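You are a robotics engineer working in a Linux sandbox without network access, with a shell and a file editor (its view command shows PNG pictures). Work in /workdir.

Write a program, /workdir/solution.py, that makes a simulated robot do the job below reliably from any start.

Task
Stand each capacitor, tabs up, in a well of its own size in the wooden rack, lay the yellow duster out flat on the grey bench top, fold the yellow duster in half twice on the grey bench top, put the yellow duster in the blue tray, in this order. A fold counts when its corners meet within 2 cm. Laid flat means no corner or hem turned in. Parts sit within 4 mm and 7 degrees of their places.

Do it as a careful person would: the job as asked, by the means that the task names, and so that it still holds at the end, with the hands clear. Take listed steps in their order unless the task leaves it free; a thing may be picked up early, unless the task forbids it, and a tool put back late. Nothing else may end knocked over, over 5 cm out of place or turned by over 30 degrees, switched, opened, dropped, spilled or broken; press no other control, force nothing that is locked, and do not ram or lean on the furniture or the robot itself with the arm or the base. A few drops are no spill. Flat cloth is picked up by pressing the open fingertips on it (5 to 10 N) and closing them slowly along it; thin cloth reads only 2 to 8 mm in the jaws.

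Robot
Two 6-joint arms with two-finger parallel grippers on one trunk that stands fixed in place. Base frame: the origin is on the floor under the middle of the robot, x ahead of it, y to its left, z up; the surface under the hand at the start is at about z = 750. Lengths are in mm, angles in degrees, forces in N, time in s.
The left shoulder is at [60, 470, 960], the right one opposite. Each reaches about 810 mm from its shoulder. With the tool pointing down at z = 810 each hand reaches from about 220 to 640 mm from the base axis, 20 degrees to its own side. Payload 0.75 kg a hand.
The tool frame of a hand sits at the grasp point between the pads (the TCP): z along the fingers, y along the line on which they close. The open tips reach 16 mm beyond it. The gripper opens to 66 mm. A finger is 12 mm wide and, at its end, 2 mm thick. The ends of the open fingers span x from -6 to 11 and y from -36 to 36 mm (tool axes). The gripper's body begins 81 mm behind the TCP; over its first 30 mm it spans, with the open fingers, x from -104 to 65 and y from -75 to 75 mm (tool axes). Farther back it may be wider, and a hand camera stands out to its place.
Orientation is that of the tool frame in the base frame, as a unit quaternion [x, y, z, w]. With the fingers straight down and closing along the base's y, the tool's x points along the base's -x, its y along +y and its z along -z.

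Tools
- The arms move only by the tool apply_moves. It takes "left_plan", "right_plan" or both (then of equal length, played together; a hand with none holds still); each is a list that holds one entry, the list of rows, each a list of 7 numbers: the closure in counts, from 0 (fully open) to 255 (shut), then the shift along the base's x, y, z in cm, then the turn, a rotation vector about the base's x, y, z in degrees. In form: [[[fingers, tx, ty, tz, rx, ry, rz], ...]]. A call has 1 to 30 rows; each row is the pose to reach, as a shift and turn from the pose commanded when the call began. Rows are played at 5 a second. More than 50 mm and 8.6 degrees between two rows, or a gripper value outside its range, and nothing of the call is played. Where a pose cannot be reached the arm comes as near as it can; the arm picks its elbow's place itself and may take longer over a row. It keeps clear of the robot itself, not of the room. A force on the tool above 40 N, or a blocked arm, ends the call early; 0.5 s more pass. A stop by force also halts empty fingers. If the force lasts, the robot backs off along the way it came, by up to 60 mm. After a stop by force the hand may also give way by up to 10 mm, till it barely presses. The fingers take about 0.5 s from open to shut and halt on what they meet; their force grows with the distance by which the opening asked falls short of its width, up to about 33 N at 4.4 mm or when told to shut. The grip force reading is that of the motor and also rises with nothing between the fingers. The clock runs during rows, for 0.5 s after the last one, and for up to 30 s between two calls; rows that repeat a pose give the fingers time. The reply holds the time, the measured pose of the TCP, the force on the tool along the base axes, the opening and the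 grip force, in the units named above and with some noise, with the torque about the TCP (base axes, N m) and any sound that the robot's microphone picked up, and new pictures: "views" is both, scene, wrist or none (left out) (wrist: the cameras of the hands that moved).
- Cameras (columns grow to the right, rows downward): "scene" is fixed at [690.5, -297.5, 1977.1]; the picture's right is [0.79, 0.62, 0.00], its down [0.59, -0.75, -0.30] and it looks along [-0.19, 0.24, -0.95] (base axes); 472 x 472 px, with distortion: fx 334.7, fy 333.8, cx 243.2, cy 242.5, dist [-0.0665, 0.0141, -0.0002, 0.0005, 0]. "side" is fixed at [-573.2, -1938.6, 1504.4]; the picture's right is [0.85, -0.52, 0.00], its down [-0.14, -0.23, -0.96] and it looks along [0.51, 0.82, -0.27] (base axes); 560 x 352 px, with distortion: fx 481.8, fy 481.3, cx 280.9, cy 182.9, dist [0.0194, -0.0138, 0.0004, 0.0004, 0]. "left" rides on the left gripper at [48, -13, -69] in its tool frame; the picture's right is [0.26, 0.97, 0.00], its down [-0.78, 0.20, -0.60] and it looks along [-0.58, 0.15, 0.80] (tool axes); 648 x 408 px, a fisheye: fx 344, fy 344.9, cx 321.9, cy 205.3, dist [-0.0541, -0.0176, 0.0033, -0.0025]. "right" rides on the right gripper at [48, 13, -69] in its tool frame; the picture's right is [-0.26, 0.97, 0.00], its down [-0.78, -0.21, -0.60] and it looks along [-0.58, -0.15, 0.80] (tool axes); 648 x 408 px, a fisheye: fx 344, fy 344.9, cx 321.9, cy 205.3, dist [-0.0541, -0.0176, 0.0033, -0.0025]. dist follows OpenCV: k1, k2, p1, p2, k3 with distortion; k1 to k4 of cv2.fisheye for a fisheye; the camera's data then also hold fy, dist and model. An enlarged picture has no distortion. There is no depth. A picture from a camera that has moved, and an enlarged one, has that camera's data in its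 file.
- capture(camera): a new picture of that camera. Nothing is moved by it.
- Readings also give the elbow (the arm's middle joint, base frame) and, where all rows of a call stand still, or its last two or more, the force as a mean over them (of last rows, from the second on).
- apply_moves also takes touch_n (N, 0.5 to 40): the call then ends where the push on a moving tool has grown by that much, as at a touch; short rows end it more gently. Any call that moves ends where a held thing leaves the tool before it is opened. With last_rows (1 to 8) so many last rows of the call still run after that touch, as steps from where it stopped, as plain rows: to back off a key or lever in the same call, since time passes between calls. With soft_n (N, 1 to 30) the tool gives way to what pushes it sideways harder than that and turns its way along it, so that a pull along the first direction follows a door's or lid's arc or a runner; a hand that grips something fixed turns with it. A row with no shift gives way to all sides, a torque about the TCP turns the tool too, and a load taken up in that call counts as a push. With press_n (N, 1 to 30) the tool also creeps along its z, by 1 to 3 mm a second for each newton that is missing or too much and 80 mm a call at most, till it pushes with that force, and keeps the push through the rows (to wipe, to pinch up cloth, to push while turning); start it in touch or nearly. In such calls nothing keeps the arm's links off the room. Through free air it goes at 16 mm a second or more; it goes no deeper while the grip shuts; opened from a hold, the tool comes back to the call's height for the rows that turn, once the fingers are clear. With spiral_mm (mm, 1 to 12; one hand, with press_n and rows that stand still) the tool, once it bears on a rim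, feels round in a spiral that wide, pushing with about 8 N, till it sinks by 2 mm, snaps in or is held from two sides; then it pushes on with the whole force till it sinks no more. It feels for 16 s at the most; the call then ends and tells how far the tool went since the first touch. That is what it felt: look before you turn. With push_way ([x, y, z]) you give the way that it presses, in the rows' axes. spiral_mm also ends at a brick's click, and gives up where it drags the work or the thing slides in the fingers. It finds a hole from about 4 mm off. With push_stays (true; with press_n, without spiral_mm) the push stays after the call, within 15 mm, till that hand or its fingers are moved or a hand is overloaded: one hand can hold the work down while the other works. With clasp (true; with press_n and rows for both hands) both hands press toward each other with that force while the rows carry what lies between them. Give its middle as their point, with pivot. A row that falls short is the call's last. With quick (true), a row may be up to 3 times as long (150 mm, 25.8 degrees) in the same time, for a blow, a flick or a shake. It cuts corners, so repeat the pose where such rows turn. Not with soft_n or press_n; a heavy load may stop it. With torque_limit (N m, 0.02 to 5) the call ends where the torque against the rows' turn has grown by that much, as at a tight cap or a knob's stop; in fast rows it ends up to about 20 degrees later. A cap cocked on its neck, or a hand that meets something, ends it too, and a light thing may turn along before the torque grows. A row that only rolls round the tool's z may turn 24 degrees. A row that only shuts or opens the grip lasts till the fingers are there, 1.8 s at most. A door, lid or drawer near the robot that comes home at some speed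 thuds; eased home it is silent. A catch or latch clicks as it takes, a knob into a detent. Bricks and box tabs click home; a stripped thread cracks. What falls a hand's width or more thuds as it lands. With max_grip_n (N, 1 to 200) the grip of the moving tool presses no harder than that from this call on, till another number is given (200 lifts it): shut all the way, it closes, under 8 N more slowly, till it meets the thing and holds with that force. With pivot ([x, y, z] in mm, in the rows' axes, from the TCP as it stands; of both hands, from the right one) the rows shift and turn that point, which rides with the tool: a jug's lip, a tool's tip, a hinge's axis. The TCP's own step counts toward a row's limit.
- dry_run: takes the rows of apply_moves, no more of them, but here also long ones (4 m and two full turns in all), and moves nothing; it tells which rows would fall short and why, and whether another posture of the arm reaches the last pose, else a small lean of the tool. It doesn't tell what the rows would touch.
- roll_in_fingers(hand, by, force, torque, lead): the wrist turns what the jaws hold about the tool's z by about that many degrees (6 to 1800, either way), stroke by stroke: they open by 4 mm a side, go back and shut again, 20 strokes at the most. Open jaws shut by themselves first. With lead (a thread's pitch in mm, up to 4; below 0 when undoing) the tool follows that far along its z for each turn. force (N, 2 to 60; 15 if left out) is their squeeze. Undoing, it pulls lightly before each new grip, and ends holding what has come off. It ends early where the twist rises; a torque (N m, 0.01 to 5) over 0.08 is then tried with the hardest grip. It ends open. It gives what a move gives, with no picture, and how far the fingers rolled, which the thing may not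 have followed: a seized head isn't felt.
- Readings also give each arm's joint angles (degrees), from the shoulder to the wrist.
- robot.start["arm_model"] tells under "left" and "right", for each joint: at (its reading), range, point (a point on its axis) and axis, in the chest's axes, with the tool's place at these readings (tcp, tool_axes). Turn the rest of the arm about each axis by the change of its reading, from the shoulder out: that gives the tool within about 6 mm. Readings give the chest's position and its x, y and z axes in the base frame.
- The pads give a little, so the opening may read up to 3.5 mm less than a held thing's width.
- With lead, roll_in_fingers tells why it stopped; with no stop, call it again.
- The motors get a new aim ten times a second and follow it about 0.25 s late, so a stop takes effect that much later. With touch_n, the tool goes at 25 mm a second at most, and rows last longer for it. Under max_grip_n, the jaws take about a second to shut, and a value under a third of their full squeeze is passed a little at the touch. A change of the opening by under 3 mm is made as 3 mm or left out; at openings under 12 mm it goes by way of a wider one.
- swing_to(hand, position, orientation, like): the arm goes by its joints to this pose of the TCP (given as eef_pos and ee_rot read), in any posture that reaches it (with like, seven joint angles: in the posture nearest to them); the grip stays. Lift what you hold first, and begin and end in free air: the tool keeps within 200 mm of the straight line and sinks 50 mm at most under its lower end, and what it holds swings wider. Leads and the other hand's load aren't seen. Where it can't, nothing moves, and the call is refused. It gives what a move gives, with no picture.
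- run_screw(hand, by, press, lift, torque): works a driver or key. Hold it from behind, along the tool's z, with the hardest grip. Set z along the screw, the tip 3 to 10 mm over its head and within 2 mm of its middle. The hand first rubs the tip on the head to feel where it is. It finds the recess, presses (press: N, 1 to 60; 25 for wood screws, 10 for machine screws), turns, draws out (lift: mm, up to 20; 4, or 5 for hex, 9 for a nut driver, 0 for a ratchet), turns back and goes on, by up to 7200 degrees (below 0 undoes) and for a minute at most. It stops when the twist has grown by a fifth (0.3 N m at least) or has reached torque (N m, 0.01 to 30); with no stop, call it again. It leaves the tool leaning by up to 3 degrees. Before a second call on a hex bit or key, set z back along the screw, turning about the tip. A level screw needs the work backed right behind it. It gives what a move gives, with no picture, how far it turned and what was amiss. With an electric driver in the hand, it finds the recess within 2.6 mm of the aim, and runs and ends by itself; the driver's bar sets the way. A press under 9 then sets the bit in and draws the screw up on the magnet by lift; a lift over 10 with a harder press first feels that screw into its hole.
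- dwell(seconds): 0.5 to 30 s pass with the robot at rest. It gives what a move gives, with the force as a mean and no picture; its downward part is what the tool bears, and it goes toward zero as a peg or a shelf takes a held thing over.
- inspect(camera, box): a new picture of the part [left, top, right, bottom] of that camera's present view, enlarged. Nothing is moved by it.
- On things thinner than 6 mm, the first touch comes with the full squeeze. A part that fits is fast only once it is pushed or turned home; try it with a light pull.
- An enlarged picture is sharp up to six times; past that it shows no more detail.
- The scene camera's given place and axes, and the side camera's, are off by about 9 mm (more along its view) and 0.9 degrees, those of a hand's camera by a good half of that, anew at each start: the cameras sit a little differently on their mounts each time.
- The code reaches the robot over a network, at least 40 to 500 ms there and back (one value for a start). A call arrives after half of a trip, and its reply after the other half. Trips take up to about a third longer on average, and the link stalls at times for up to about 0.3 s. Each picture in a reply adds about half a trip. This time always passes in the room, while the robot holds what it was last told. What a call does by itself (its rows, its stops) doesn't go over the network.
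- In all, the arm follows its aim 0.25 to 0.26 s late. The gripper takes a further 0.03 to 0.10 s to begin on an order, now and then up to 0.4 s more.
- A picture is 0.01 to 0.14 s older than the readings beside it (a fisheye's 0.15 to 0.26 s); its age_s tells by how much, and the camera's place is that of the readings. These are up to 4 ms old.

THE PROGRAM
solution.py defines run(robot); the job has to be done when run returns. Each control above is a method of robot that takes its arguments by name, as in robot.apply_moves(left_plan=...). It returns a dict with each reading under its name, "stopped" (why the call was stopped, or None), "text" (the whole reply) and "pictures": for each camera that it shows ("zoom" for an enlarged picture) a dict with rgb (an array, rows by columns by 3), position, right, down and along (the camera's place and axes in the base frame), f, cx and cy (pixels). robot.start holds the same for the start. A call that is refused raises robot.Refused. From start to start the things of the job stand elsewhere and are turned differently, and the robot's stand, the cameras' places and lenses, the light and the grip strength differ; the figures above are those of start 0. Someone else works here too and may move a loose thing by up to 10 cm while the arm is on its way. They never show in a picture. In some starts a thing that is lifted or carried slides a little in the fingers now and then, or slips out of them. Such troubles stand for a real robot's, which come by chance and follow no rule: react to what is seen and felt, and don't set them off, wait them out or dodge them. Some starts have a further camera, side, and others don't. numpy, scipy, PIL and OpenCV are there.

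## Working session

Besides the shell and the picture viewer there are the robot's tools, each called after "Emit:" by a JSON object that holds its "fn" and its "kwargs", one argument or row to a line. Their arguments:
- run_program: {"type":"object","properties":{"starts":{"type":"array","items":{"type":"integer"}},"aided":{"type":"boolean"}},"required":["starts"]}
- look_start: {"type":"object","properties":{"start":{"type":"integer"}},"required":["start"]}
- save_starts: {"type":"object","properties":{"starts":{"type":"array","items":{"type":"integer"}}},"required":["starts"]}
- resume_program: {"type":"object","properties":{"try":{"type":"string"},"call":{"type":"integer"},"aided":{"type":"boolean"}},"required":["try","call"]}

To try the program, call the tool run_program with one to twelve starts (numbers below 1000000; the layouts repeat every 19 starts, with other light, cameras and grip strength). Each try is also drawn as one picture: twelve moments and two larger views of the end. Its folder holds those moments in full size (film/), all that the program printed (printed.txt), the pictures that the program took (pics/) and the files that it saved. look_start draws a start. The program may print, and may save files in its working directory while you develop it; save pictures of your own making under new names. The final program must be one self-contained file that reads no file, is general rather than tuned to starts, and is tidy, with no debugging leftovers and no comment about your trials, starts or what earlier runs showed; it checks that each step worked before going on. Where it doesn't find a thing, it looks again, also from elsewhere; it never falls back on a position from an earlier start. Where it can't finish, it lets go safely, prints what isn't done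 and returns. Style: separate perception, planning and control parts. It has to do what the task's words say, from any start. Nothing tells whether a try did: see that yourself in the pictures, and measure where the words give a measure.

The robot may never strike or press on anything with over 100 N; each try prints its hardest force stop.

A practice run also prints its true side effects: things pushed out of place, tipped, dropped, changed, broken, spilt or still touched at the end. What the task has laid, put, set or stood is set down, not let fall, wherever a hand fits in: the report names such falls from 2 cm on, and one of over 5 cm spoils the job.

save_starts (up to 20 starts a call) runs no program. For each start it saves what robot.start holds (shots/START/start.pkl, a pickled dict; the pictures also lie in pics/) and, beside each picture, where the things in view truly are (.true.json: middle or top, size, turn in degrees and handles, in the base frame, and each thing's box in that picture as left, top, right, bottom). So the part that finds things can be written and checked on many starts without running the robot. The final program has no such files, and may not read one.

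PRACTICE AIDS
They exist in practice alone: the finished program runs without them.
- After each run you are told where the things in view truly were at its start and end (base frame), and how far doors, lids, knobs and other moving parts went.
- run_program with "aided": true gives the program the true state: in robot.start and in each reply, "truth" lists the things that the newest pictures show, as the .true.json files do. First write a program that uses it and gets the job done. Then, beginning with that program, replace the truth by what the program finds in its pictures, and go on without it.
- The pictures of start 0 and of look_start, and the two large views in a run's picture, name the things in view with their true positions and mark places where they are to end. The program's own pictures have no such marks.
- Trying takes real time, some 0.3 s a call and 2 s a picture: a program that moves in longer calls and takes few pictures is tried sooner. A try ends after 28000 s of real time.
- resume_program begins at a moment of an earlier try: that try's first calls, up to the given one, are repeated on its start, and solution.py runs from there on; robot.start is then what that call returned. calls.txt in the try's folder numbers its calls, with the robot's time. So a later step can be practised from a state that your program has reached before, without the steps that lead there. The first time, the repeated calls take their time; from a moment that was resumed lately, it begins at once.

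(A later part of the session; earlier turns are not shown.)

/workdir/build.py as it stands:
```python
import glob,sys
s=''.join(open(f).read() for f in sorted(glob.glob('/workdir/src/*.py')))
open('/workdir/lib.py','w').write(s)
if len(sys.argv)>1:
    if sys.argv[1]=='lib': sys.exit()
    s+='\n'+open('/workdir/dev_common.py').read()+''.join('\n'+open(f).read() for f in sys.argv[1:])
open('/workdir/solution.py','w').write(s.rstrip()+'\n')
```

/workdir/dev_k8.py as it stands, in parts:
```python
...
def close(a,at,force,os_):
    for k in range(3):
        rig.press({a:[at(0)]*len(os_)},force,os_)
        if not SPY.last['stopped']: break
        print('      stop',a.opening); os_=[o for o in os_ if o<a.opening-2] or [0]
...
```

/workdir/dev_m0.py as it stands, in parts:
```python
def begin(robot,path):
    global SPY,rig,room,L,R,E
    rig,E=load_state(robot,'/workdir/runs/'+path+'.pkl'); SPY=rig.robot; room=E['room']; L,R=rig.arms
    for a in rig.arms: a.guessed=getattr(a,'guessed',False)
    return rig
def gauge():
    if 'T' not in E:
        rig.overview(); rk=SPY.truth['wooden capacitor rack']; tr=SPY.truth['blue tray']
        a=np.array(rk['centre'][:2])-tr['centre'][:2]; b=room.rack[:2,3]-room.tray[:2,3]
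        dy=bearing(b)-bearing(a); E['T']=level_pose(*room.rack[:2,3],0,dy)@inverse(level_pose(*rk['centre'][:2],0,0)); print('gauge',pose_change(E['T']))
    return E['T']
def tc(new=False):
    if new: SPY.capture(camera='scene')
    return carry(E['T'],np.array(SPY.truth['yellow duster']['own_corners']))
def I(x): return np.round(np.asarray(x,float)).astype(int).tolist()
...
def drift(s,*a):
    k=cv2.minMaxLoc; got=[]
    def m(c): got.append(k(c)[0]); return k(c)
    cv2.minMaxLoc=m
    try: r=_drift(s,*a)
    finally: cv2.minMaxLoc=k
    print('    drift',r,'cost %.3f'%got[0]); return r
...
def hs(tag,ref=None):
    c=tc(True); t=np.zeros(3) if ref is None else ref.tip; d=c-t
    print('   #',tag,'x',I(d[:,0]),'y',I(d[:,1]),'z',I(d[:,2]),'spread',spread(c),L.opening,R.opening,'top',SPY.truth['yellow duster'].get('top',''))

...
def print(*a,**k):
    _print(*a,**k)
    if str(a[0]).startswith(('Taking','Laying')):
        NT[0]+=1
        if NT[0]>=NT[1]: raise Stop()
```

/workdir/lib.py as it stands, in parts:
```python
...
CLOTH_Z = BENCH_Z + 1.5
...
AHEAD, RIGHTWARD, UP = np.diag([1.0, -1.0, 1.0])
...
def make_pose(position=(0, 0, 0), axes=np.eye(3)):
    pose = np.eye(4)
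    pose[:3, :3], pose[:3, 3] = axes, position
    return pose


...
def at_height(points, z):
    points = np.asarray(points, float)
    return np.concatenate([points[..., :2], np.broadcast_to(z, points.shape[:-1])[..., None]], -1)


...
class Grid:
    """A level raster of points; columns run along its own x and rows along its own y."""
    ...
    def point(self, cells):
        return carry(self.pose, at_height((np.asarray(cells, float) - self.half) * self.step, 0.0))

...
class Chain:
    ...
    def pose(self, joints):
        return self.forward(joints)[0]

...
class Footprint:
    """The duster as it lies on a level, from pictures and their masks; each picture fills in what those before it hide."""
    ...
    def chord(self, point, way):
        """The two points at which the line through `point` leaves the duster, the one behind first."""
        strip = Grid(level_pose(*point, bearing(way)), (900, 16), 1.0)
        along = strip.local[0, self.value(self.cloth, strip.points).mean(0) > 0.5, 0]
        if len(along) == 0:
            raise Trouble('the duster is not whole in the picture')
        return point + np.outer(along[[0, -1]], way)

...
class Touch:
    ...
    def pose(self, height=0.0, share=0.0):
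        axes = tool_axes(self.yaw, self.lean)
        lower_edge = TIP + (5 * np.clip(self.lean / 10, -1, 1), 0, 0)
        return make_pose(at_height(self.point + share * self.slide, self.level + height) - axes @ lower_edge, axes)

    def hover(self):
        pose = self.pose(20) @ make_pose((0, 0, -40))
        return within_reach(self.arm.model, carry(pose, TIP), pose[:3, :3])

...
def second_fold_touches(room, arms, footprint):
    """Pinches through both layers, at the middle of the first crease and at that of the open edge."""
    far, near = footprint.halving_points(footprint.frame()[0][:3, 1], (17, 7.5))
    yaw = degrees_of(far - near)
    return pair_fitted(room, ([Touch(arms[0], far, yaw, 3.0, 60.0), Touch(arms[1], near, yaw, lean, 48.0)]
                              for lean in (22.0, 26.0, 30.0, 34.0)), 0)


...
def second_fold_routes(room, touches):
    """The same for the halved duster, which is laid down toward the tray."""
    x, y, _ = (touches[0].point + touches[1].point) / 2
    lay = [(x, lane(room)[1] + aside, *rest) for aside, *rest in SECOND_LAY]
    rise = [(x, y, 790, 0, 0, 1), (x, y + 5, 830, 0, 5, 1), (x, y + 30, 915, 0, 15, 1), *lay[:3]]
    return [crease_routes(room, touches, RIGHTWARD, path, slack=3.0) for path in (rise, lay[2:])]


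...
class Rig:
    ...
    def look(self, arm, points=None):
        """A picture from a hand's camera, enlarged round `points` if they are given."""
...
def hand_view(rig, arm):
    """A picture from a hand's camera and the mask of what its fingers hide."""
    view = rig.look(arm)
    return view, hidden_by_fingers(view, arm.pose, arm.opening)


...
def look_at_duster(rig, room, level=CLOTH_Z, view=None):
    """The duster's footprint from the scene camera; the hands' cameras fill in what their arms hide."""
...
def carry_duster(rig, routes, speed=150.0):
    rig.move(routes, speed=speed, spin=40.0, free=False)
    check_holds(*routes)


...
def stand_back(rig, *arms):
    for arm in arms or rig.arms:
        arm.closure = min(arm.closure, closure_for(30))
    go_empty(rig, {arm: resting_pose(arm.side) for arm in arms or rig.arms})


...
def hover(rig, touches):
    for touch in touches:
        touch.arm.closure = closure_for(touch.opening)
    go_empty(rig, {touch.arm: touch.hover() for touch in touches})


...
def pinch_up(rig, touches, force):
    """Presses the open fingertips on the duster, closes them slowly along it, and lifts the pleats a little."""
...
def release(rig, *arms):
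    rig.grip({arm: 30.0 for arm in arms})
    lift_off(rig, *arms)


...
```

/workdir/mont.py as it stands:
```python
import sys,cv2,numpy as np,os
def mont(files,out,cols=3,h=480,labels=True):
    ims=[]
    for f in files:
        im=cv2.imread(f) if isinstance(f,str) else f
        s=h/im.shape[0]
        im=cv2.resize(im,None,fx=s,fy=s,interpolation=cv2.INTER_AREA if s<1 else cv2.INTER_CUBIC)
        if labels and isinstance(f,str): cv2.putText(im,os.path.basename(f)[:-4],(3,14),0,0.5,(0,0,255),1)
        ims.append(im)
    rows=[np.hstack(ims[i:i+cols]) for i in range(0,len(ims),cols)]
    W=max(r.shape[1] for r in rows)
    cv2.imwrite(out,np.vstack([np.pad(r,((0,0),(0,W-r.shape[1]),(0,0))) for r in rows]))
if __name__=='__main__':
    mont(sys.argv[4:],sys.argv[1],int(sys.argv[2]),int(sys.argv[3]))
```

```bash
cd /workdir && cat dev_m4.py; cat runs/081_start13/log.txt runs/082_start13/log.txt | cut -c1-250
```

```text
def ticket():
    for i in range(100):
        try: os.close(os.open('/tmp/ticket_%d'%i,os.O_CREAT|os.O_EXCL)); return i
        except FileExistsError: pass
def zoom(a,tag=''):
    v=rig.look(a,carry(a.pose,TIP)+36*box_corners(np.array([2.,2]))+5*UP); save_view(v,f'z{SPY.before+len(SPY.log):04d}_{tag}.png')
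def material(fp,ts,pts,tag):
    out=[]
    for t,p in zip(ts,pts):
        d=_drift(fp,*hand_view(rig,t.arm),p,80)
        low=carry(t.arm.pose,TIP+(5*np.clip(t.lean/10,-1,1),0,0)); e=low-p-(0 if d is None else d); f=heading(np.radians(t.yaw))
        roll=np.degrees(t.arm.pose[2,1])
        out.append(f"{t.arm.side[0]} drift {None if d is None else I(d[:2])} along {e@np.cross(UP,f):.1f} fwd {e@f:.1f} z {low[2]:.1f} roll {roll:.1f}")
    print('   mat',tag,' | '.join(out))
def pinch2(fp,ts,F,pics='',rows=6):
    pts=[t.point.copy() for t in ts]; aim(rig,ts,fp)
    rig.move({t.arm:[t.pose(15),t.pose(4)] for t in ts},speed=80,free=False)
    rig.press({t.arm:[t.pose()]*3 for t in ts},F); material(fp,ts,pts,'pressed')
    for t in ts:
        if t.arm.side[0] in pics: zoom(t.arm,'a')
    c0=tc(True); ops=np.linspace([t.opening for t in ts],[0,0],rows+1)[1:]
    for _ in range(4):
        left=ops[ops.max(1)<max(t.arm.opening for t in ts)-2]; left=left if len(left) else ops[-1:]
        if not slide_along(rig,ts,[1]*len(left),F,left)['stopped']: break
    print('   gather',I((tc(True)-c0)[:,:2]))
    for f in (2,-1): slide_along(rig,ts,[1]*3,f)
    carry_duster(rig,{t.arm:[t.pose(12,1)] for t in ts},speed=30)
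    for t in ts:
        if t.arm.side[0] in pics: zoom(t.arm,'d')

def routes(ts,travel,path,slack=0.):
    arms=[t.arm for t in ts]; between=ts[0].point-ts[1].point; along=square_to(travel,between)
    span=np.linalg.norm(carry(ts[0].pose(),TIP)-carry(ts[1].pose(),TIP))-slack
    half,swing=span/2*along,np.degrees(wrapped(bearing(along)-bearing(between)))
    backs=[-np.sign(heading(np.radians(t.yaw+90))@travel) for t in ts]
    return pair_routes(room,arms,[[np.r_[stop[:3]+way*half,t.yaw+swing,t.lean*stop[5],back*tilt] for t,way,back,tilt in zip(ts,(1,-1),backs,stop[3:5])] for stop in np.array(path,float)])
def fold1(fp,offset,lay,F=7,op=59.,depth=13,slack=0.,rows=6):
    right,left=fp.halving_points(fp.frame()[0][:3,0],(depth,depth)); yaw=degrees_of(left-right)
    ts=pair_fitted(room,([Touch(L,left,yaw-180,12.,op),Touch(R,right,yaw,lean,op)] for lean in (12.,24.)),0)
    for t in ts: t.point=t.point+offset*fp.frame()[0][:3,0]
    pinch2(fp,ts,F,rows=rows)
    x,y=(L.tip[0]+R.tip[0])/2,lane(room)[1]+8
    rise=[(x,790),(x-10,860),(x-60,950),(H0,lay[0][1])]
    carry_duster(rig,routes(ts,AHEAD,[(x,y,z,0,0,1) for x,z in rise],slack),110); hs('hang1',R); print('   ',hands())
    carry_duster(rig,routes(ts,AHEAD,[(H0+x,y,z,tilt,tilt,1) for x,z,tilt in lay],slack),110)
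    release(rig,*rig.arms); stand_back(rig); fp=look_at_duster(rig,room); c=tc()
    print('FOLD1 top shorter by',I(c[[3,2],0]-c[[0,1],0]),'lateral',I(c[[3,2],1]-c[[0,1],1]))
    return fp
def fold2(fp,depth,op,F,lay=SECOND_LAY,share=.5):
    far,near=fp.halving_points(fp.frame()[0][:3,1],(17,depth)); c=tc()
    near[1]=share*c[2:,1].mean()+(1-share)*c[:2,1].mean(); yaw=degrees_of(far-near)
    ts=pair_fitted(room,([Touch(L,far,yaw,3.,60.),Touch(R,near,yaw,lean,op)] for lean in (22.,26.,30.,34.)),0)
    pinch2(fp,ts,F,'r',8)
    (x,y,_),middle=(L.tip+R.tip)/2,lane(room)[1]
    path=[(x,middle+aside,*rest) for aside,*rest in lay]
    carry_duster(rig,routes(ts,RIGHT,[(x,y,790,0,0,1),(x,y+5,830,0,5,1),(x,y+30,915,0,15,1),*path[:3]],3),110); hs('hang2',R); print('   ',hands())
    carry_duster(rig,routes(ts,RIGHT,path[2:],3),100); hs('laid2',R)
    release(rig,*rig.arms); stand_back(rig); hs('FOLD2')


H0=248.
def laypath(drop,tilt): return ((0,968-drop,tilt*.6),(22,957-drop,tilt),(50,938-drop,tilt),(80,906-drop*.7,tilt),(175,800,min(tilt,35)),(207,770,min(tilt,22)),(215,765,min(tilt,20)))
def run(robot):
    k=ticket(); begin(robot,'053_start13/dragged'); gauge(); print('variant',k)
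    fp=look_at_duster(rig,room)
    fp=[lambda:fold1(fp,-15.3,laypath(0,0),9,47.,rows=8),lambda:fold1(fp,1,laypath(17,58),9,47.,rows=8)][k](); save('folded'); c=tc()
    if np.abs(c[[3,2],1]-c[[0,1],1]).mean()>8 or (c[[3,2],0]-c[[0,1],0]).mean()<-12: return
    fold2(fp,6.5,48.,[11,9]); look_at_duster(rig,room,CLOTH_Z+5); save('folded2')
  look_at_duster call 428 t 714.4 area 59.7 frame [200, 306] [475, -129]/0.80/2 [481, 166]/0.65/0 truth [[283, -129, 752], [285, 165, 754], [296, 176, 753], [280, -119, 761]] spread 305
    drift [ 0.  0.  0.] cost 0.008
  aim call 430 t 719.2 (True, ['right [298, 29] yaw 0 lean 20'])
TEST row 12 depth 15 op 48.0 F 9 lean 20.0 | top longer [3, -11] lat [10, 11] | read 3.8 2.7 2.7 | gather [8, 10, 30, 26] lift [0, 2, 26, 25]
  open_pleats call 446 t 747.4 L[257, 500, 1023] 30.5 R[293, 27, 795] 65.9
  look_at_duster call 449 t 750.1 area 56.1 frame [212, 299] [451, 164]/0.67/2 [277, -137]/0.31/1 [459, -131]/0.28/2 truth [[279, -137, 752], [276, 158, 752], [258, 131, 755], [255, -93, 758]] spread 295
    drift [ 2.  1.  0.] cost 0.052
  aim call 451 t 753.2 (True, ['right [280, -31] yaw 0 lean 20'])
TEST row 5 depth 15 op 48.0 F 13 lean 20.0 | top longer [24, 18] lat [44, -27] | read 6.8 4.1 4.1 | gather [9, 11, 7, 40] lift [2, 1, 5, 45]
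  open_pleats call 467 t 782.9 L[257, 500, 1023] 30.5 R[279, -30, 801] 65.9
  look_at_duster call 470 t 785.6 area 54.8 frame [205, 296] [266, -145]/0.57/2 [434, 157]/0.57/1 [430, -139]/0.17/0 truth [[272, -145, 757], [258, 145, 751], [238, 122, 750], [249, -77, 759]] spread 290
    drift [ 4.  1.  0.] cost 0.010
  aim call 472 t 789.5 (True, ['right [262, 62] yaw 0 lean 4'])
TEST row 19 depth 15 op 48.0 F 9 lean 4.0 | top longer [23, 20] lat [68, -23] | read 4.6 2.4 2.4 | gather [17, 19, 37, 15] lift [1, 3, 43, 5]
  open_pleats call 488 t 818.7 L[256, 500, 1023] 30.5 R[260, 61, 804] 65.9
  look_at_duster call 428 t 714.4 area 59.7 frame [200, 306] [475, -129]/0.80/2 [481, 165]/0.65/0 truth [[283, -129, 752], [285, 165, 754], [296, 176, 753], [280, -119, 761]] spread 305
    drift [ 0.  0.  0.] cost 0.010
  aim call 430 t 719.2 (True, ['right [298, 29] yaw 0 lean 20'])
TEST row 12 depth 15 op 60.0 F 12 lean 20.0 | top longer [3, -11] lat [10, 11] | read 7.0 2.4 2.4 | gather [9, 13, 64, 29] lift [1, 2, 15, 30]
  open_pleats call 446 t 749.5 L[257, 500, 1023] 30.5 R[293, 27, 798] 65.9
  look_at_duster call 449 t 752.2 area 56.7 frame [218, 299] [266, -127]/0.46/1 [450, 167]/0.28/2 [270, 167]/0.27/0 [447, -126]/0.23/2 truth [[268, -127, 753], [273, 167, 759], [248, 128, 753], [243, -70, 759]] spread 294
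    drift [ 1.  1.  0.] cost 0.013
  aim call 451 t 755.5 (True, ['right [282, -8] yaw 0 lean 20'])
TEST row 5 depth 24 op 48.0 F 9 lean 20.0 | top longer [25, 25] lat [57, -39] | read 7.8 1.9 1.9 | gather [6, 6, 4, 23] lift [1, 0, 1, 31]
  open_pleats call 467 t 794.9 L[257, 500, 1023] 30.5 R[279, -8, 799] 65.9
  look_at_duster call 470 t 797.6 area 55.7 frame [217, 298] [235, -59]/0.78/0 [264, -126]/0.74/1 [446, 168]/0.29/1 [265, 162]/0.25/1 [425, -129]/0.15/1 truth [[266, -126, 754], [269, 162, 759], [246, 126, 755], [239, -59, 757]] spread 288
    drift None cost 0.073
  aim call 472 t 801.4 (False, ['right [279, 65] yaw 0 lean 20'])
TEST row 19 depth 15 op 36.0 F 9 lean 20.0 | top longer [27, 23] lat [67, -36] | read 3.2 3.0 3.0 | gather [1, 16, 19, 26] lift [1, 1, 38, 28]
  open_pleats call 488 t 825.4 L[257, 500, 1023] 30.5 R[273, 64, 797] 65.9
```

```bash
cd /workdir && for r in 068 069 070 071 074 075 076 077 078; do echo "== $r"; cut -c1-250 runs/${r}_start13/log.txt | sed 's/  */ /g' | grep -E "FOLD1|mat |gather|look_at" ; ls runs/${r}_start13 | tr '\n' ' '; echo; done; ls runs/080_start13
```

```text
== 068
 look_at_duster call 408 t 675.8 area 117.7 frame [398, 301] [656, -132]/0.93/2 [268, 175]/0.92/1 [258, -117]/0.91/1 [661, 163]/0.88/1 truth [[657, -131, 751], [663, 165, 752], [269, 175, 751], [262, -117, 760]]
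 mat low l drift [0, 0] along -0.2 fwd 1.0 z 754.8 roll 0.0 | r drift [-1, -1] along 1.7 fwd -0.4 z 754.4 roll 0.0
 mat pressed l drift [0, 0] along -0.5 fwd -0.6 z 752.4 roll 0.1 | r drift [-1, -2] along 1.0 fwd -1.9 z 751.2 roll -0.2
 look_at_duster call 429 t 710.0 area 58.2 frame [198, 309] [490, -129]/0.69/3 [292, -140]/0.53/2 [468, 164]/0.26/1 truth [[298, -139, 761], [275, 151, 753], [292, 163, 754], [296, -133, 759]]
FOLD1 top shorter by [-2, 17] lateral [6, 12]
 mat low l drift [7, 0] along 2.0 fwd -1.9 z 755.8 roll 0.3 | r drift [1, 1] along -3.7 fwd -1.0 z 754.2 roll -0.4
 mat pressed l drift [5, 0] along 1.0 fwd -2.7 z 753.3 roll -0.3 | r drift [0, 1] along -4.4 fwd -3.7 z 750.1 roll -0.0
 look_at_duster call 454 t 748.1 area 30.1 frame [204, 154] [293, 124]/0.82/5 [285, -27]/0.38/2 truth [[297, 116, 751], [293, 118, 754], [303, 125, 755], [293, 98, 751]]
calls.txt film film.png folded.pkl folded2.pkl log.txt pics printed.txt solution.py z0439_a.png z0444_d.png 
== 069
 look_at_duster call 408 t 675.8 area 117.7 frame [398, 301] [656, -132]/0.93/2 [268, 175]/0.92/1 [258, -117]/0.91/1 [661, 163]/0.88/1 truth [[657, -131, 751], [663, 165, 752], [269, 175, 751], [262, -117, 760]]
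 mat low l drift [0, 0] along 1.0 fwd 0.7 z 756.0 roll 0.2 | r drift [0, 0] along 2.5 fwd -0.7 z 754.0 roll -0.1
 mat pressed l drift [0, 0] along -0.2 fwd -1.1 z 752.5 roll 0.2 | r drift [0, -2] along 2.2 fwd -1.4 z 751.2 roll -0.2
 look_at_duster call 429 t 714.8 area 59.7 frame [200, 309] [472, -131]/0.78/2 [478, 163]/0.63/0 [298, 173]/0.50/0 truth [[283, -132, 752], [294, 164, 754], [300, 177, 752], [281, -117, 760]]
FOLD1 top shorter by [-2, 6] lateral [15, 13]
 mat low l drift [2, -1] along 1.8 fwd -2.4 z 754.1 roll 0.3 | r drift [0, 0] along -1.3 fwd -1.6 z 754.6 roll -0.4
 mat pressed l drift [3, -1] along 1.1 fwd -5.6 z 753.4 roll -0.3 | r drift [-1, 0] along -2.6 fwd -4.5 z 749.7 roll -0.3
 look_at_duster call 454 t 752.6 area 32.3 frame [253, 164] [312, 140]/0.45/1 [540, 99]/0.42/3 [293, -25]/0.11/1 truth [[358, 20, 751], [402, 137, 751], [311, 140, 751], [284, 100, 751]]
calls.txt film film.png folded.pkl folded2.pkl log.txt pics printed.txt solution.py z0439_a.png z0444_d.png 
== 070
 look_at_duster call 408 t 675.8 area 117.7 frame [398, 301] [656, -132]/0.93/2 [268, 175]/0.92/1 [258, -117]/0.91/1 [661, 163]/0.88/1 truth [[657, -131, 751], [663, 165, 752], [269, 175, 751], [262, -117, 760]]
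 mat low l drift [0, 0] along -0.3 fwd 0.0 z 755.9 roll 0.1 | r drift [-1, -1] along 0.3 fwd -0.1 z 754.9 roll -0.2
 mat pressed l drift [0, 0] along -1.1 fwd -1.5 z 752.3 roll 0.1 | r drift [-1, -1] along -0.4 fwd -2.8 z 751.0 roll -0.5
 look_at_duster call 431 t 715.0 area 59.6 frame [204, 320] [468, -120]/0.58/0 [479, 169]/0.35/1 truth [[294, -125, 752], [285, 170, 756], [312, 195, 752], [276, -98, 759]]
FOLD1 top shorter by [-18, 27] lateral [27, 25]
calls.txt film film.png folded.pkl log.txt pics printed.txt solution.py z0424_h.png z0425_h.png 
== 071
 look_at_duster call 408 t 675.8 area 117.7 frame [398, 301] [656, -132]/0.93/2 [268, 175]/0.92/1 [258, -117]/0.91/1 [661, 163]/0.88/1 truth [[657, -131, 751], [663, 165, 752], [269, 175, 751], [262, -117, 760]]
 mat low l drift [0, 0] along -1.6 fwd 1.1 z 755.6 roll -0.1 | r drift [0, -1] along 2.6 fwd 0.1 z 754.5 roll 0.1
 mat pressed l drift [0, 0] along -1.6 fwd -0.5 z 752.5 roll 0.3 | r drift [0, -2] along 2.4 fwd -2.3 z 751.0 roll -0.2
 look_at_duster call 431 t 715.3 area 59.0 frame [200, 308] [465, 174]/0.81/2 [484, -117]/0.66/0 truth [[290, -129, 752], [310, 157, 769], [276, 154, 771], [300, -136, 760]]
FOLD1 top shorter by [10, -34] lateral [-7, -3]
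 mat low l drift [4, 0] along 1.6 fwd -0.4 z 754.2 roll 0.4 | r drift [2, 0] along -2.3 fwd -0.3 z 756.1 roll -0.2
 mat pressed l drift [4, -1] along 1.1 fwd -2.1 z 753.2 roll -0.2 | r drift [0, -1] along -2.7 fwd -2.2 z 751.6 roll -0.1
 look_at_duster call 456 t 753.0 area 31.5 frame [213, 182] [284, -27]/0.85/1 [475, -32]/0.33/3 [509, 102]/-0.00/1 truth [[373, 72, 751], [395, 145, 769], [304, 116, 751], [307, 116, 751]]
calls.txt film film.png folded.pkl folded2.pkl log.txt pics printed.txt solution.py z0424_h.png z0425_h.png z0441_a.png z0446_d.png 
== 074
 look_at_duster call 408 t 675.8 area 117.7 frame [398, 301] [656, -132]/0.93/2 [268, 175]/0.92/1 [258, -117]/0.91/1 [661, 163]/0.88/1 truth [[657, -131, 751], [663, 165, 752], [269, 175, 751], [262, -117, 760]]
 mat pressed l drift [0, 0] along -1.1 fwd -1.5 z 752.3 roll 0.3 | r drift [-1, -2] along 1.2 fwd -3.4 z 751.1 roll -0.5
 gather [[-17, 0], [-19, 1], [21, 2], [19, -1]]
 look_at_duster call 432 t 713.0 area 54.5 frame [185, 299] [292, 173]/0.94/2 [294, -127]/0.90/2 [476, -122]/0.61/2 [474, 174]/0.48/1 truth [[332, -126, 751], [327, 169, 752], [292, 170, 754], [298, -123, 763]]
FOLD1 top shorter by [-34, -35] lateral [3, 1]
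 mat pressed l drift [1, 0] along -0.2 fwd -5.4 z 753.3 roll -0.6 | r drift [0, -1] along -1.0 fwd -2.9 z 751.3 roll 0.4
 gather [[-3, 19], [-3, -20], [-4, -22], [-1, 21]]
 look_at_duster call 457 t 753.0 area 28.7 frame [203, 153] [289, -28]/0.91/1 [474, -28]/0.64/2 truth [[283, 115, 770], [326, 116, 759], [296, 117, 779], [321, 84, 751]]
calls.txt film film.png folded.pkl folded2.pkl log.txt pics printed.txt solution.py z0440_a.png z0447_d.png 
== 075
 look_at_duster call 408 t 675.8 area 117.7 frame [398, 301] [656, -132]/0.93/2 [268, 175]/0.92/1 [258, -117]/0.91/1 [661, 163]/0.88/1 truth [[657, -131, 751], [663, 165, 752], [269, 175, 751], [262, -117, 760]]
 mat pressed l drift [0, 0] along -0.5 fwd -0.8 z 752.4 roll 0.2 | r drift [0, -1] along 1.8 fwd -4.3 z 751.2 roll -0.3
 gather [[-18, 1], [-18, 0], [21, 2], [21, -2]]
 look_at_duster call 429 t 712.7 area 53.8 frame [183, 299] [292, 172]/0.95/1 [295, -127]/0.88/2 [476, -122]/0.55/2 [472, 174]/0.37/2 truth [[335, -125, 751], [328, 170, 752], [293, 170, 751], [300, -124, 763]]
FOLD1 top shorter by [-35, -35] lateral [1, 0]
 mat pressed l drift [3, 0] along 0.8 fwd 0.4 z 753.1 roll -0.5 | r drift [0, 0] along -2.8 fwd -2.8 z 751.2 roll 0.3
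 gather [[-2, 18], [-2, -19], [-4, -23], [0, 19]]
 look_at_duster call 454 t 751.9 area 27.5 frame [191, 153] [291, -28]/0.90/2 [295, 125]/0.83/4 [477, -20]/0.65/2 truth [[337, 121, 754], [330, 123, 756], [295, 121, 754], [306, 109, 751]]
calls.txt film film.png folded.pkl folded2.pkl log.txt pics printed.txt solution.py z0437_a.png z0444_d.png 
== 076
 look_at_duster call 408 t 675.8 area 117.7 frame [398, 301] [656, -132]/0.93/2 [268, 175]/0.92/1 [258, -117]/0.91/1 [661, 163]/0.88/1 truth [[657, -131, 751], [663, 165, 752], [269, 175, 751], [262, -117, 760]]
 mat pressed l drift [0, 0] along -0.9 fwd -1.4 z 752.3 roll 0.4 | r drift [-1, -2] along -0.0 fwd -1.7 z 751.3 roll -0.6
 gather [[-15, 1], [-18, 2], [19, -1], [27, -5]]
 look_at_duster call 432 t 713.7 area 55.1 frame [190, 299] [290, -130]/0.77/1 [281, 170]/0.59/1 [473, -124]/0.47/1 [457, 169]/0.34/2 truth [[308, -129, 751], [298, 167, 751], [293, 166, 757], [303, -127, 763]]
FOLD1 top shorter by [-5, -5] lateral [2, -1]
 mat pressed l drift [4, 1] along 0.4 fwd -0.6 z 753.2 roll -0.6 | r drift [-2, 0] along -1.6 fwd -1.1 z 751.0 roll 0.2
 gather [[-6, 18], [-3, -21], [-2, -20], [-1, 16]]
 look_at_duster call 460 t 759.1 area 30.5 frame [213, 152] [282, -24]/0.55/2 [474, -22]/0.55/3 truth [[272, 116, 752], [277, 120, 752], [298, 121, 762], [304, 114, 751]]
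calls.txt film film.png folded.pkl folded2.pkl log.txt pics printed.txt solution.py z0440_a.png z0450_d.png 
== 077
 look_at_duster call 408 t 675.8 area 117.7 frame [398, 301] [656, -132]/0.93/2 [268, 175]/0.92/1 [258, -117]/0.91/1 [661, 163]/0.88/1 truth [[657, -131, 751], [663, 165, 752], [269, 175, 751], [262, -117, 760]]
 mat pressed l drift [0, 0] along -1.3 fwd -1.8 z 752.5 roll 0.2 | r drift [-1, -2] along 0.9 fwd -2.7 z 751.2 roll -0.2
 gather [[-20, -1], [-19, -1], [19, 0], [19, -3]]
 look_at_duster call 432 t 719.4 area 57.4 frame [211, 303] [276, 152]/0.57/0 [318, -140]/0.49/1 [486, 175]/0.34/2 truth [[319, -139, 753], [279, 153, 759], [310, 163, 759], [324, -128, 761]]
FOLD1 top shorter by [5, 31] lateral [11, 10]
calls.txt film film.png folded.pkl log.txt pics printed.txt solution.py 
== 078
 look_at_duster call 408 t 675.8 area 117.7 frame [398, 301] [656, -132]/0.93/2 [268, 175]/0.92/1 [258, -117]/0.91/1 [661, 163]/0.88/1 truth [[657, -131, 751], [663, 165, 752], [269, 175, 751], [262, -117, 760]]
 mat pressed l drift [0, 0] along -0.6 fwd -1.7 z 752.4 roll 0.3 | r drift [0, -2] along 1.8 fwd -2.4 z 751.2 roll -0.4
 gather [[-19, -1], [-20, 0], [19, 0], [19, -3]]
 look_at_duster call 429 t 716.9 area 58.5 frame [198, 299] [281, -122]/0.88/0 [477, 174]/0.88/1 [283, 174]/0.85/1 [477, -122]/0.84/1 truth [[288, -124, 752], [295, 173, 751], [285, 173, 751], [285, -121, 760]]
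FOLD1 top shorter by [-3, -10] lateral [3, 0]
 mat pressed l drift [5, 0] along -0.7 fwd -0.9 z 753.5 roll -0.7 | r drift [0, 0] along -3.2 fwd -0.6 z 751.3 roll 0.0
 gather [[-1, 18], [-8, -23], [-3, -24], [-1, 20]]
 look_at_duster call 454 t 755.7 area 30.6 frame [209, 153] [279, -29]/0.89/2 [279, 121]/0.80/2 [481, -22]/0.75/1 truth [[290, 120, 752], [286, 121, 753], [280, 119, 756], [289, 112, 751]]
calls.txt film film.png folded.pkl folded2.pkl log.txt pics printed.txt solution.py z0437_a.png z0444_d.png 
01_take_by_short_edge.pkl
02_take_by_short_edge.pkl
03_lay_out_flat.pkl
04_fold_away.pkl
calls.txt
film
film.png
log.txt
pics
printed.txt
solution.py
```

```bash
cd /workdir && grep -n -A12 "lies_halved" runs/080_start13/log.txt | cut -c1-260 | head -30; ls runs/080_start13/pics | tail -12; python3 mont.py v/a.png 3 400 runs/078_start13/z0437_a.png runs/078_start13/z0444_d.png runs/068_start13/z0439_a.png runs/068_start13/z0444_d.png runs/069_start13/z0439_a.png runs/069_start13/z0444_d.png
```

```text
124:  lies_halved call 557 t 1040.8 True
125-  second_fold_touches call 557 t 1040.8 ['left [457, 25] yaw 0 lean 9', 'right [288, 24] yaw 0 lean 19']
126-    drift None cost 0.072
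127-  aim call 559 t 1046.3 (False, ['left [457, 25] yaw 0 lean 9', 'right [288, 24] yaw 0 lean 19'])
128-  follow_furniture call 561 t 1051.1 ([451, -256], [624, 362])
129-  look_at_duster call 562 t 1051.1 area 58.1 frame [196, 302] [285, -127]/0.94/3 [282, 174]/0.76/4 [474, 174]/0.74/2 [478, -123]/0.68/1 truth [[290, 174, 751], [293, -117, 751], [287, -126, 752], [286, 171, 758]] spread 300
130:  lies_halved call 562 t 1051.1 True
131-  second_fold_touches call 562 t 1051.1 ['left [457, 25] yaw 0 lean 9', 'right [288, 24] yaw 0 lean 19']
132-    drift None cost 0.071
133-  aim call 564 t 1056.6 (False, ['left [457, 25] yaw 0 lean 9', 'right [288, 24] yaw 0 lean 19'])
134-  follow_furniture call 566 t 1061.4 ([451, -256], [624, 362])
135-  look_at_duster call 567 t 1061.4 area 58.2 frame [196, 302] [285, -127]/0.94/3 [282, 175]/0.78/4 [474, 174]/0.74/2 [478, -123]/0.68/1 truth [[290, 174, 751], [293, -117, 751], [287, -126, 752], [286, 171, 758]] spread 300
136:  lies_halved call 567 t 1061.4 True
137-  second_fold_touches call 567 t 1061.4 ['left [457, 25] yaw 0 lean 9', 'right [288, 24] yaw 0 lean 19']
138-    drift [ 12.   1.   0.] cost 0.063
139-    drift [ 0.  0.  0.] cost 0.002
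140-  aim call 570 t 1067.0 (True, ['left [469, 26] yaw 0 lean 9', 'right [288, 24] yaw 0 lean 19'])
141-  pinch_up call 576 t 1084.3 L[473, 27, 765] 2.2 R[293, 23, 767] 2.2
142-Laying the duster out anew: the fingers have missed the lower layer.
143-  put_down call 582 t 1102.3 L[257, 500, 1024] 65.9 R[295, -81, 820] 30.0
144-  follow_furniture call 584 t 1105.8 ([451, -256], [624, 362])
145-  look_at_duster call 585 t 1105.8 area 30.2 frame [318, 135] [498, -26]/0.04/1 [370, 54]/0.03/1 [511, -30]/0.01/3 [264, -88]/-0.06/5 truth [[443, 46, 751], [504, 16, 751], [337, -16, 759], [324, -42, 751]] spread 189
146-  lies_flat call 585 t 1105.8 False
147-  first_touch call 585 t 1105.8 right [315, -84] yaw 57 lean 5
148-  pinch_up call 592 t 1123.9 L[258, 500, 1026] 65.9 R[319, -82, 765] 4.1
655_left.json
655_left.png
657_left.json
657_left.png
659_left.json
659_left.png
661_left.json
661_left.png
666_zoom.json
666_zoom.png
672_scene.json
672_scene.png
```

View /workdir/v/a.png

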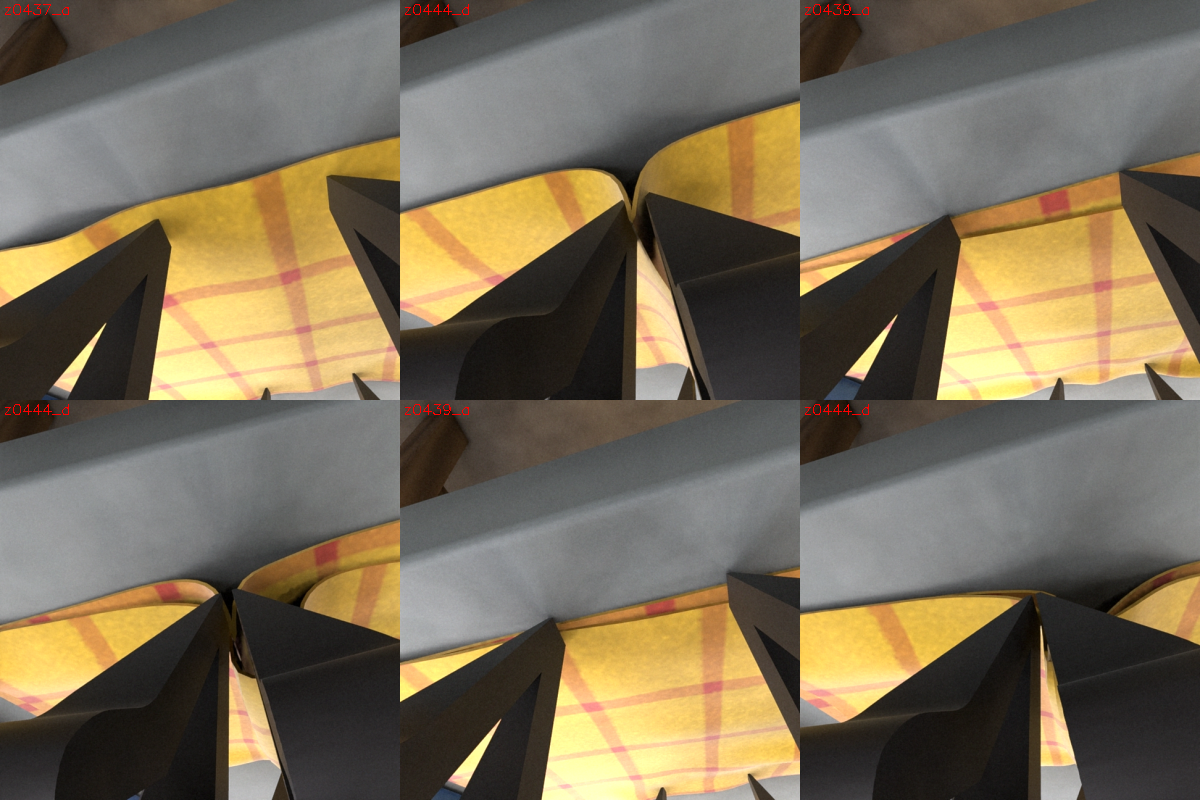

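```bash
cd /workdir && cat > dev_m6.py <<'EOF'
def ticket():
    for i in range(100):
        try: os.close(os.open('/tmp/ticket_%d'%i,os.O_CREAT|os.O_EXCL)); return i
        except FileExistsError: pass
def hem(t):
    g=Grid(make_pose(at_height(t.point+(40,0,0),CLOTH_Z+2)),(170,150),1.0); f=Footprint([hand_view(rig,R)],g)
    return [f.chord(at_height(t.point+(0,dy,0),CLOTH_Z+2),AHEAD)[0][0] for dy in (-24,0,24)]
def test(heights,depth,op,F,lean):
    fp=look_at_duster(rig,room); c=tc()
    tl,tr=second_fold_touches(room,rig.arms,fp); tr.opening=op; tr.lean=lean; hover(rig,[tl,tr])
    d=fp.drift(*hand_view(rig,R),tr.point,80)
    if d is not None: tl.point+=d; tr.point+=d
    print('hem',I(hem(tr)),'corners',I(c))
    if heights:
        pinch_up(rig,[tl],11); print('L',L.opening,'hem',I(hem(tr)),I(tc(True)-c))
        for h in heights[1:]:
            carry_duster(rig,{L:[tl.pose(h,1)]},60); print('L at',h,'hem',I(hem(tr)),I(tc(True)-c))
    e=hem(tr); tr.point[0]=(e[0]+e[2])/2+depth; c0=tc(True)
    try: pinch_up(rig,[tr] if heights else [tl,tr],F if heights else (11,F))
    except Trouble as t: print(t)
    c1=tc(True); rig.look(R); print('TEST',heights,depth,op,F,lean,'read',L.opening,R.opening,'gather',I((c1-c0)[:,:2]))
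    rise,lay=second_fold_routes(room,[tl,tr])
    try:
        carry_duster(rig,rise,110); hs('hang2',R); carry_duster(rig,lay,100); release(rig,*rig.arms); stand_back(rig); hs('FOLD2')
    except Trouble as t: print(t)
V=[([12,35],11,48.,9,19.),([12,35,60],11,48.,9,19.),([],11,48.,9,19.)]
def run(robot):
    k=ticket(); begin(robot,'066_start13/folded'); gauge(); test(*V[k])
EOF
rm -f /tmp/ticket_*; python3 build.py dev_m0.py dev_m6.py
```

```text
(no output)
```

Emit:
{"fn": "resume_program", "kwargs": {
  "try": "066_start13",
  "call": 426,
  "aided": true
}}

```text
start 13: the program crashed; ended at 732 s after 12 calls; force stops 0; side effects: none; picture: runs/083_start13/film.png
truly, at the start (base frame, mm): wooden capacitor rack middle [621.0, 366.0, 764.0], turned -72.0 degrees; blue capacitor middle [427.0, 353.0, 782.0], turned -123.0 degrees; blue capacitor middle [353.0, 551.0, 782.0], turned -109.0 degrees; white capacitor middle [352.0, 221.0, 785.0], turned -55.0 degrees; white capacitor middle [349.0, 462.0, 785.0], turned -62.0 degrees; silver capacitor middle [417.0, 456.0, 789.0], turned -81.0 degrees; silver capacitor middle [478.0, 445.0, 789.0], turned -80.0 degrees; black capacitor middle [476.0, 505.0, 793.0], turned -93.0 degrees; black capacitor middle [310.0, 282.0, 793.0], turned -96.0 degrees; yellow duster middle [431.0, 66.0, 768.0], its own corners [[517.0, 90.0, 751.0], [569.0, 37.0, 763.0], [298.0, 75.0, 752.0], [399.0, 164.0, 751.0]], 26% lying open; grey bench top top [600.0, 115.0, 750.0], turned 90.0 degrees; duster tray top [450.0, -250.0, 754.0], turned -90.0 degrees; blue tray middle [450.0, -250.0, 765.0], turned -90.0 degrees
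truly, at the end (base frame, mm): wooden capacitor rack middle [622.0, 366.0, 764.0], turned -72.0 degrees; blue capacitor middle [630.0, 461.0, 790.0], turned -113.0 degrees; blue capacitor middle [575.0, 443.0, 790.0], turned -139.0 degrees; white capacitor middle [592.0, 392.0, 793.0], turned -25.0 degrees; white capacitor middle [647.0, 409.0, 793.0], turned -52.0 degrees; silver capacitor middle [608.0, 337.0, 797.0], turned -89.0 degrees; silver capacitor middle [664.0, 354.0, 797.0], turned -111.0 degrees; black capacitor middle [682.0, 296.0, 801.0], turned -73.0 degrees; black capacitor middle [627.0, 278.0, 801.0], turned -117.0 degrees; yellow duster middle [377.0, 26.0, 752.0], its own corners [[281.0, -125.0, 752.0], [283.0, 169.0, 754.0], [294.0, 180.0, 753.0], [278.0, -115.0, 761.0]], 53% lying open; grey bench top top [600.0, 115.0, 750.0], turned 90.0 degrees; duster tray top [449.0, -251.0, 754.0], turned -90.0 degrees; blue tray middle [449.0, -251.0, 765.0], turned -90.0 degrees
Traceback (most recent call last):
  File "solution.py", line 2899, in run
    k=ticket(); begin(robot,'066_start13/folded'); gauge(); test(*V[k])
                                                            ~~~~^^^^^^^
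  File "solution.py", line 2886, in test
    pinch_up(rig,[tl],11); print('L',L.opening,'hem',I(hem(tr)),I(tc(True)-c))
    ~~~~~~~~^^^^^^^^^^^^^
  File "solution.py", line 2806, in g
    try: r=f(*a,**k)
           ~^^^^^^^^
  File "solution.py", line 2480, in pinch_up
    carry_duster(rig, {touch.arm: [touch.pose(12, 1)] for touch in touches}, speed=30)
    ~~~~~~~~~~~~^^^^^^^^^^^^^^^^^^^^^^^^^^^^^^^^^^^^^^^^^^^^^^^^^^^^^^^^^^^^^^^^^^^^^^
  File "solution.py", line 2414, in carry_duster
    check_holds(*routes)
    ~~~~~~~~~~~^^^^^^^^^
  File "solution.py", line 2409, in check_holds
    raise Trouble('the duster is not in the fingers')
<run_path>.Trouble: the duster is not in the fingers
```

Emit:
{"fn": "resume_program", "kwargs": {
  "try": "066_start13",
  "call": 426,
  "aided": true
}}

```text
start 13: the program crashed; ended at 732 s after 12 calls; force stops 0; side effects: none; picture: runs/084_start13/film.png
truly, at the start (base frame, mm): wooden capacitor rack middle [621.0, 366.0, 764.0], turned -72.0 degrees; blue capacitor middle [427.0, 353.0, 782.0], turned -123.0 degrees; blue capacitor middle [353.0, 551.0, 782.0], turned -109.0 degrees; white capacitor middle [352.0, 221.0, 785.0], turned -55.0 degrees; white capacitor middle [349.0, 462.0, 785.0], turned -62.0 degrees; silver capacitor middle [417.0, 456.0, 789.0], turned -81.0 degrees; silver capacitor middle [478.0, 445.0, 789.0], turned -80.0 degrees; black capacitor middle [476.0, 505.0, 793.0], turned -93.0 degrees; black capacitor middle [310.0, 282.0, 793.0], turned -96.0 degrees; yellow duster middle [431.0, 66.0, 768.0], its own corners [[517.0, 90.0, 751.0], [569.0, 37.0, 763.0], [298.0, 75.0, 752.0], [399.0, 164.0, 751.0]], 26% lying open; grey bench top top [600.0, 115.0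, 750.0], turned 90.0 degrees; duster tray top [450.0, -250.0, 754.0], turned -90.0 degrees; blue tray middle [450.0, -250.0, 765.0], turned -90.0 degrees
truly, at the end (base frame, mm): wooden capacitor rack middle [622.0, 366.0, 764.0], turned -72.0 degrees; blue capacitor middle [630.0, 461.0, 790.0], turned -113.0 degrees; blue capacitor middle [575.0, 443.0, 790.0], turned -139.0 degrees; white capacitor middle [592.0, 392.0, 793.0], turned -25.0 degrees; white capacitor middle [647.0, 409.0, 793.0], turned -52.0 degrees; silver capacitor middle [608.0, 337.0, 797.0], turned -89.0 degrees; silver capacitor middle [664.0, 354.0, 797.0], turned -111.0 degrees; black capacitor middle [682.0, 296.0, 801.0], turned -73.0 degrees; black capacitor middle [627.0, 278.0, 801.0], turned -117.0 degrees; yellow duster middle [377.0, 26.0, 752.0], its own corners [[281.0, -125.0, 752.0], [283.0, 169.0, 754.0], [294.0, 180.0, 753.0], [278.0, -115.0, 761.0]], 53% lying open; grey bench top top [600.0, 115.0, 750.0], turned 90.0 degrees; duster tray top [449.0, -251.0, 754.0], turned -90.0 degrees; blue tray middle [449.0, -251.0, 765.0], turned -90.0 degrees
Traceback (most recent call last):
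  File "solution.py", line 2899, in run
    k=ticket(); begin(robot,'066_start13/folded'); gauge(); test(*V[k])
                                                            ~~~~^^^^^^^
  File "solution.py", line 2886, in test
    pinch_up(rig,[tl],11); print('L',L.opening,'hem',I(hem(tr)),I(tc(True)-c))
    ~~~~~~~~^^^^^^^^^^^^^
  File "solution.py", line 2806, in g
    try: r=f(*a,**k)
           ~^^^^^^^^
  File "solution.py", line 2480, in pinch_up
    carry_duster(rig, {touch.arm: [touch.pose(12, 1)] for touch in touches}, speed=30)
    ~~~~~~~~~~~~^^^^^^^^^^^^^^^^^^^^^^^^^^^^^^^^^^^^^^^^^^^^^^^^^^^^^^^^^^^^^^^^^^^^^^
  File "solution.py", line 2414, in carry_duster
    check_holds(*routes)
    ~~~~~~~~~~~^^^^^^^^^
  File "solution.py", line 2409, in check_holds
    raise Trouble('the duster is not in the fingers')
<run_path>.Trouble: the duster is not in the fingers
```

Emit:
{"fn": "resume_program", "kwargs": {
  "try": "066_start13",
  "call": 426,
  "aided": true
}}

```text
start 13: the program ran to its end; ended at 758 s after 25 calls; force stops 0; side effects: none; picture: runs/085_start13/film.png
truly, at the start (base frame, mm): wooden capacitor rack middle [621.0, 366.0, 764.0], turned -72.0 degrees; blue capacitor middle [427.0, 353.0, 782.0], turned -123.0 degrees; blue capacitor middle [353.0, 551.0, 782.0], turned -109.0 degrees; white capacitor middle [352.0, 221.0, 785.0], turned -55.0 degrees; white capacitor middle [349.0, 462.0, 785.0], turned -62.0 degrees; silver capacitor middle [417.0, 456.0, 789.0], turned -81.0 degrees; silver capacitor middle [478.0, 445.0, 789.0], turned -80.0 degrees; black capacitor middle [476.0, 505.0, 793.0], turned -93.0 degrees; black capacitor middle [310.0, 282.0, 793.0], turned -96.0 degrees; yellow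 duster middle [431.0, 66.0, 768.0], its own corners [[517.0, 90.0, 751.0], [569.0, 37.0, 763.0], [298.0, 75.0, 752.0], [399.0, 164.0, 751.0]], 26% lying open; grey bench top top [600.0, 115.0, 750.0], turned 90.0 degrees; duster tray top [450.0, -250.0, 754.0], turned -90.0 degrees; blue tray middle [450.0, -250.0, 765.0], turned -90.0 degrees
truly, at the end (base frame, mm): wooden capacitor rack middle [622.0, 366.0, 764.0], turned -72.0 degrees; blue capacitor middle [630.0, 461.0, 790.0], turned -113.0 degrees; blue capacitor middle [575.0, 443.0, 790.0], turned -139.0 degrees; white capacitor middle [592.0, 392.0, 793.0], turned -25.0 degrees; white capacitor middle [647.0, 409.0, 793.0], turned -52.0 degrees; silver capacitor middle [608.0, 337.0, 797.0], turned -89.0 degrees; silver capacitor middle [664.0, 354.0, 797.0], turned -111.0 degrees; black capacitor middle [682.0, 296.0, 801.0], turned -73.0 degrees; black capacitor middle [627.0, 278.0, 801.0], turned -117.0 degrees; yellow duster middle [393.0, 59.0, 759.0], its own corners [[349.0, 89.0, 751.0], [395.0, 120.0, 775.0], [284.0, 116.0, 751.0], [296.0, 97.0, 751.0]], 26% lying open; grey bench top top [600.0, 115.0, 750.0], turned 90.0 degrees; duster tray top [449.0, -251.0, 754.0], turned -90.0 degrees; blue tray middle [449.0, -251.0, 765.0], turned -90.0 degrees; wire brush middle [380.0, -750.0, 770.0], turned 160.0 degrees; steel motor plate middle [120.0, -750.0, 753.0], turned 90.0 degrees
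```

```bash
cd /workdir; for r in 083 084 085; do echo == $r; grep -vE "^  (look_at|second|aim|pinch_up)" runs/${r}_start13/log.txt | cut -c1-220; done
```

```text
== 083
    drift [ 1.  0.  0.] cost 0.010
hem [281, 281, 281] corners [[283, -129, 752], [285, 165, 754], [296, 176, 753], [280, -119, 761]]
== 084
    drift [ 1.  0.  0.] cost 0.010
hem [281, 281, 281] corners [[283, -129, 752], [285, 165, 754], [296, 176, 753], [280, -119, 761]]
== 085
    drift [ 1.  0.  0.] cost 0.010
hem [281, 281, 281] corners [[283, -129, 752], [285, 165, 754], [296, 176, 753], [280, -119, 761]]
TEST [] 11 48.0 9 19.0 read 3.8 2.4 gather [[-1, 24], [11, -3], [-11, -32], [-1, 42]]
   # hang2 x [48, 88, -9, -16] y [-50, 16, -12, -19] z [-155, -155, -124, -106] spread 120 3.8 2.4 top 
   # FOLD2 x [351, 397, 286, 298] y [85, 116, 112, 93] z [751, 775, 751, 751] spread 114 29.7 30.5 top 
```

```bash
cd /workdir && cat runs/083_start13/calls.txt | tail -14 | cut -c1-260; ls runs/083_start13/pics runs/083_start13/film runs/085_start13/pics; cat runs/083_start13/log.txt | cut -c1-200
```

```text
425 714.1 s capture
426 714.4 s inspect
427 714.7 s capture
428 714.9 s inspect
429 719.6 s apply_moves
430 719.8 s capture
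431 720.1 s capture
432 721.5 s apply_moves
433 722.4 s swing_to
434 723.2 s apply_moves
435 725.7 s apply_moves
436 727.0 s apply_moves
437 728.3 s apply_moves
438 731.6 s apply_moves
runs/083_start13/film:
00_714s.png
01_714s.png
02_714s.png
03_715s.png
04_715s.png
05_715s.png
06_715s.png
07_715s.png
08_715s.png
09_732s.png
10_732s.png
11_732s.png

runs/083_start13/pics:
477_zoom.json
477_zoom.png
478_scene.json
478_scene.png
479_zoom.json
479_zoom.png
481_right.json
481_right.png
482_right.json
482_right.png

runs/085_start13/pics:
477_zoom.json
477_zoom.png
478_scene.json
478_scene.png
479_zoom.json
479_zoom.png
481_right.json
481_right.png
482_right.json
482_right.png
483_right.json
483_right.png
484_scene.json
484_scene.png
494_scene.json
494_scene.png
495_right.json
495_right.png
497_scene.json
497_scene.png
502_scene.json
502_scene.png
  look_at_duster call 428 t 714.4 area 59.7 frame [200, 306] [475, -129]/0.80/2 [481, 165]/0.65/0 truth [[283, -129, 752], [285, 165, 754], [296, 176, 753], [280, -119, 761]] spread 305
  second_fold_touches call 428 t 714.4 ['left [462, 20] yaw -1 lean 12', 'right [290, 24] yaw -1 lean 22']
    drift [ 1.  0.  0.] cost 0.010
hem [281, 281, 281] corners [[283, -129, 752], [285, 165, 754], [296, 176, 753], [280, -119, 761]]
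  pinch_up TROUBLE the duster is not in the fingers call 438 t 731.6
```

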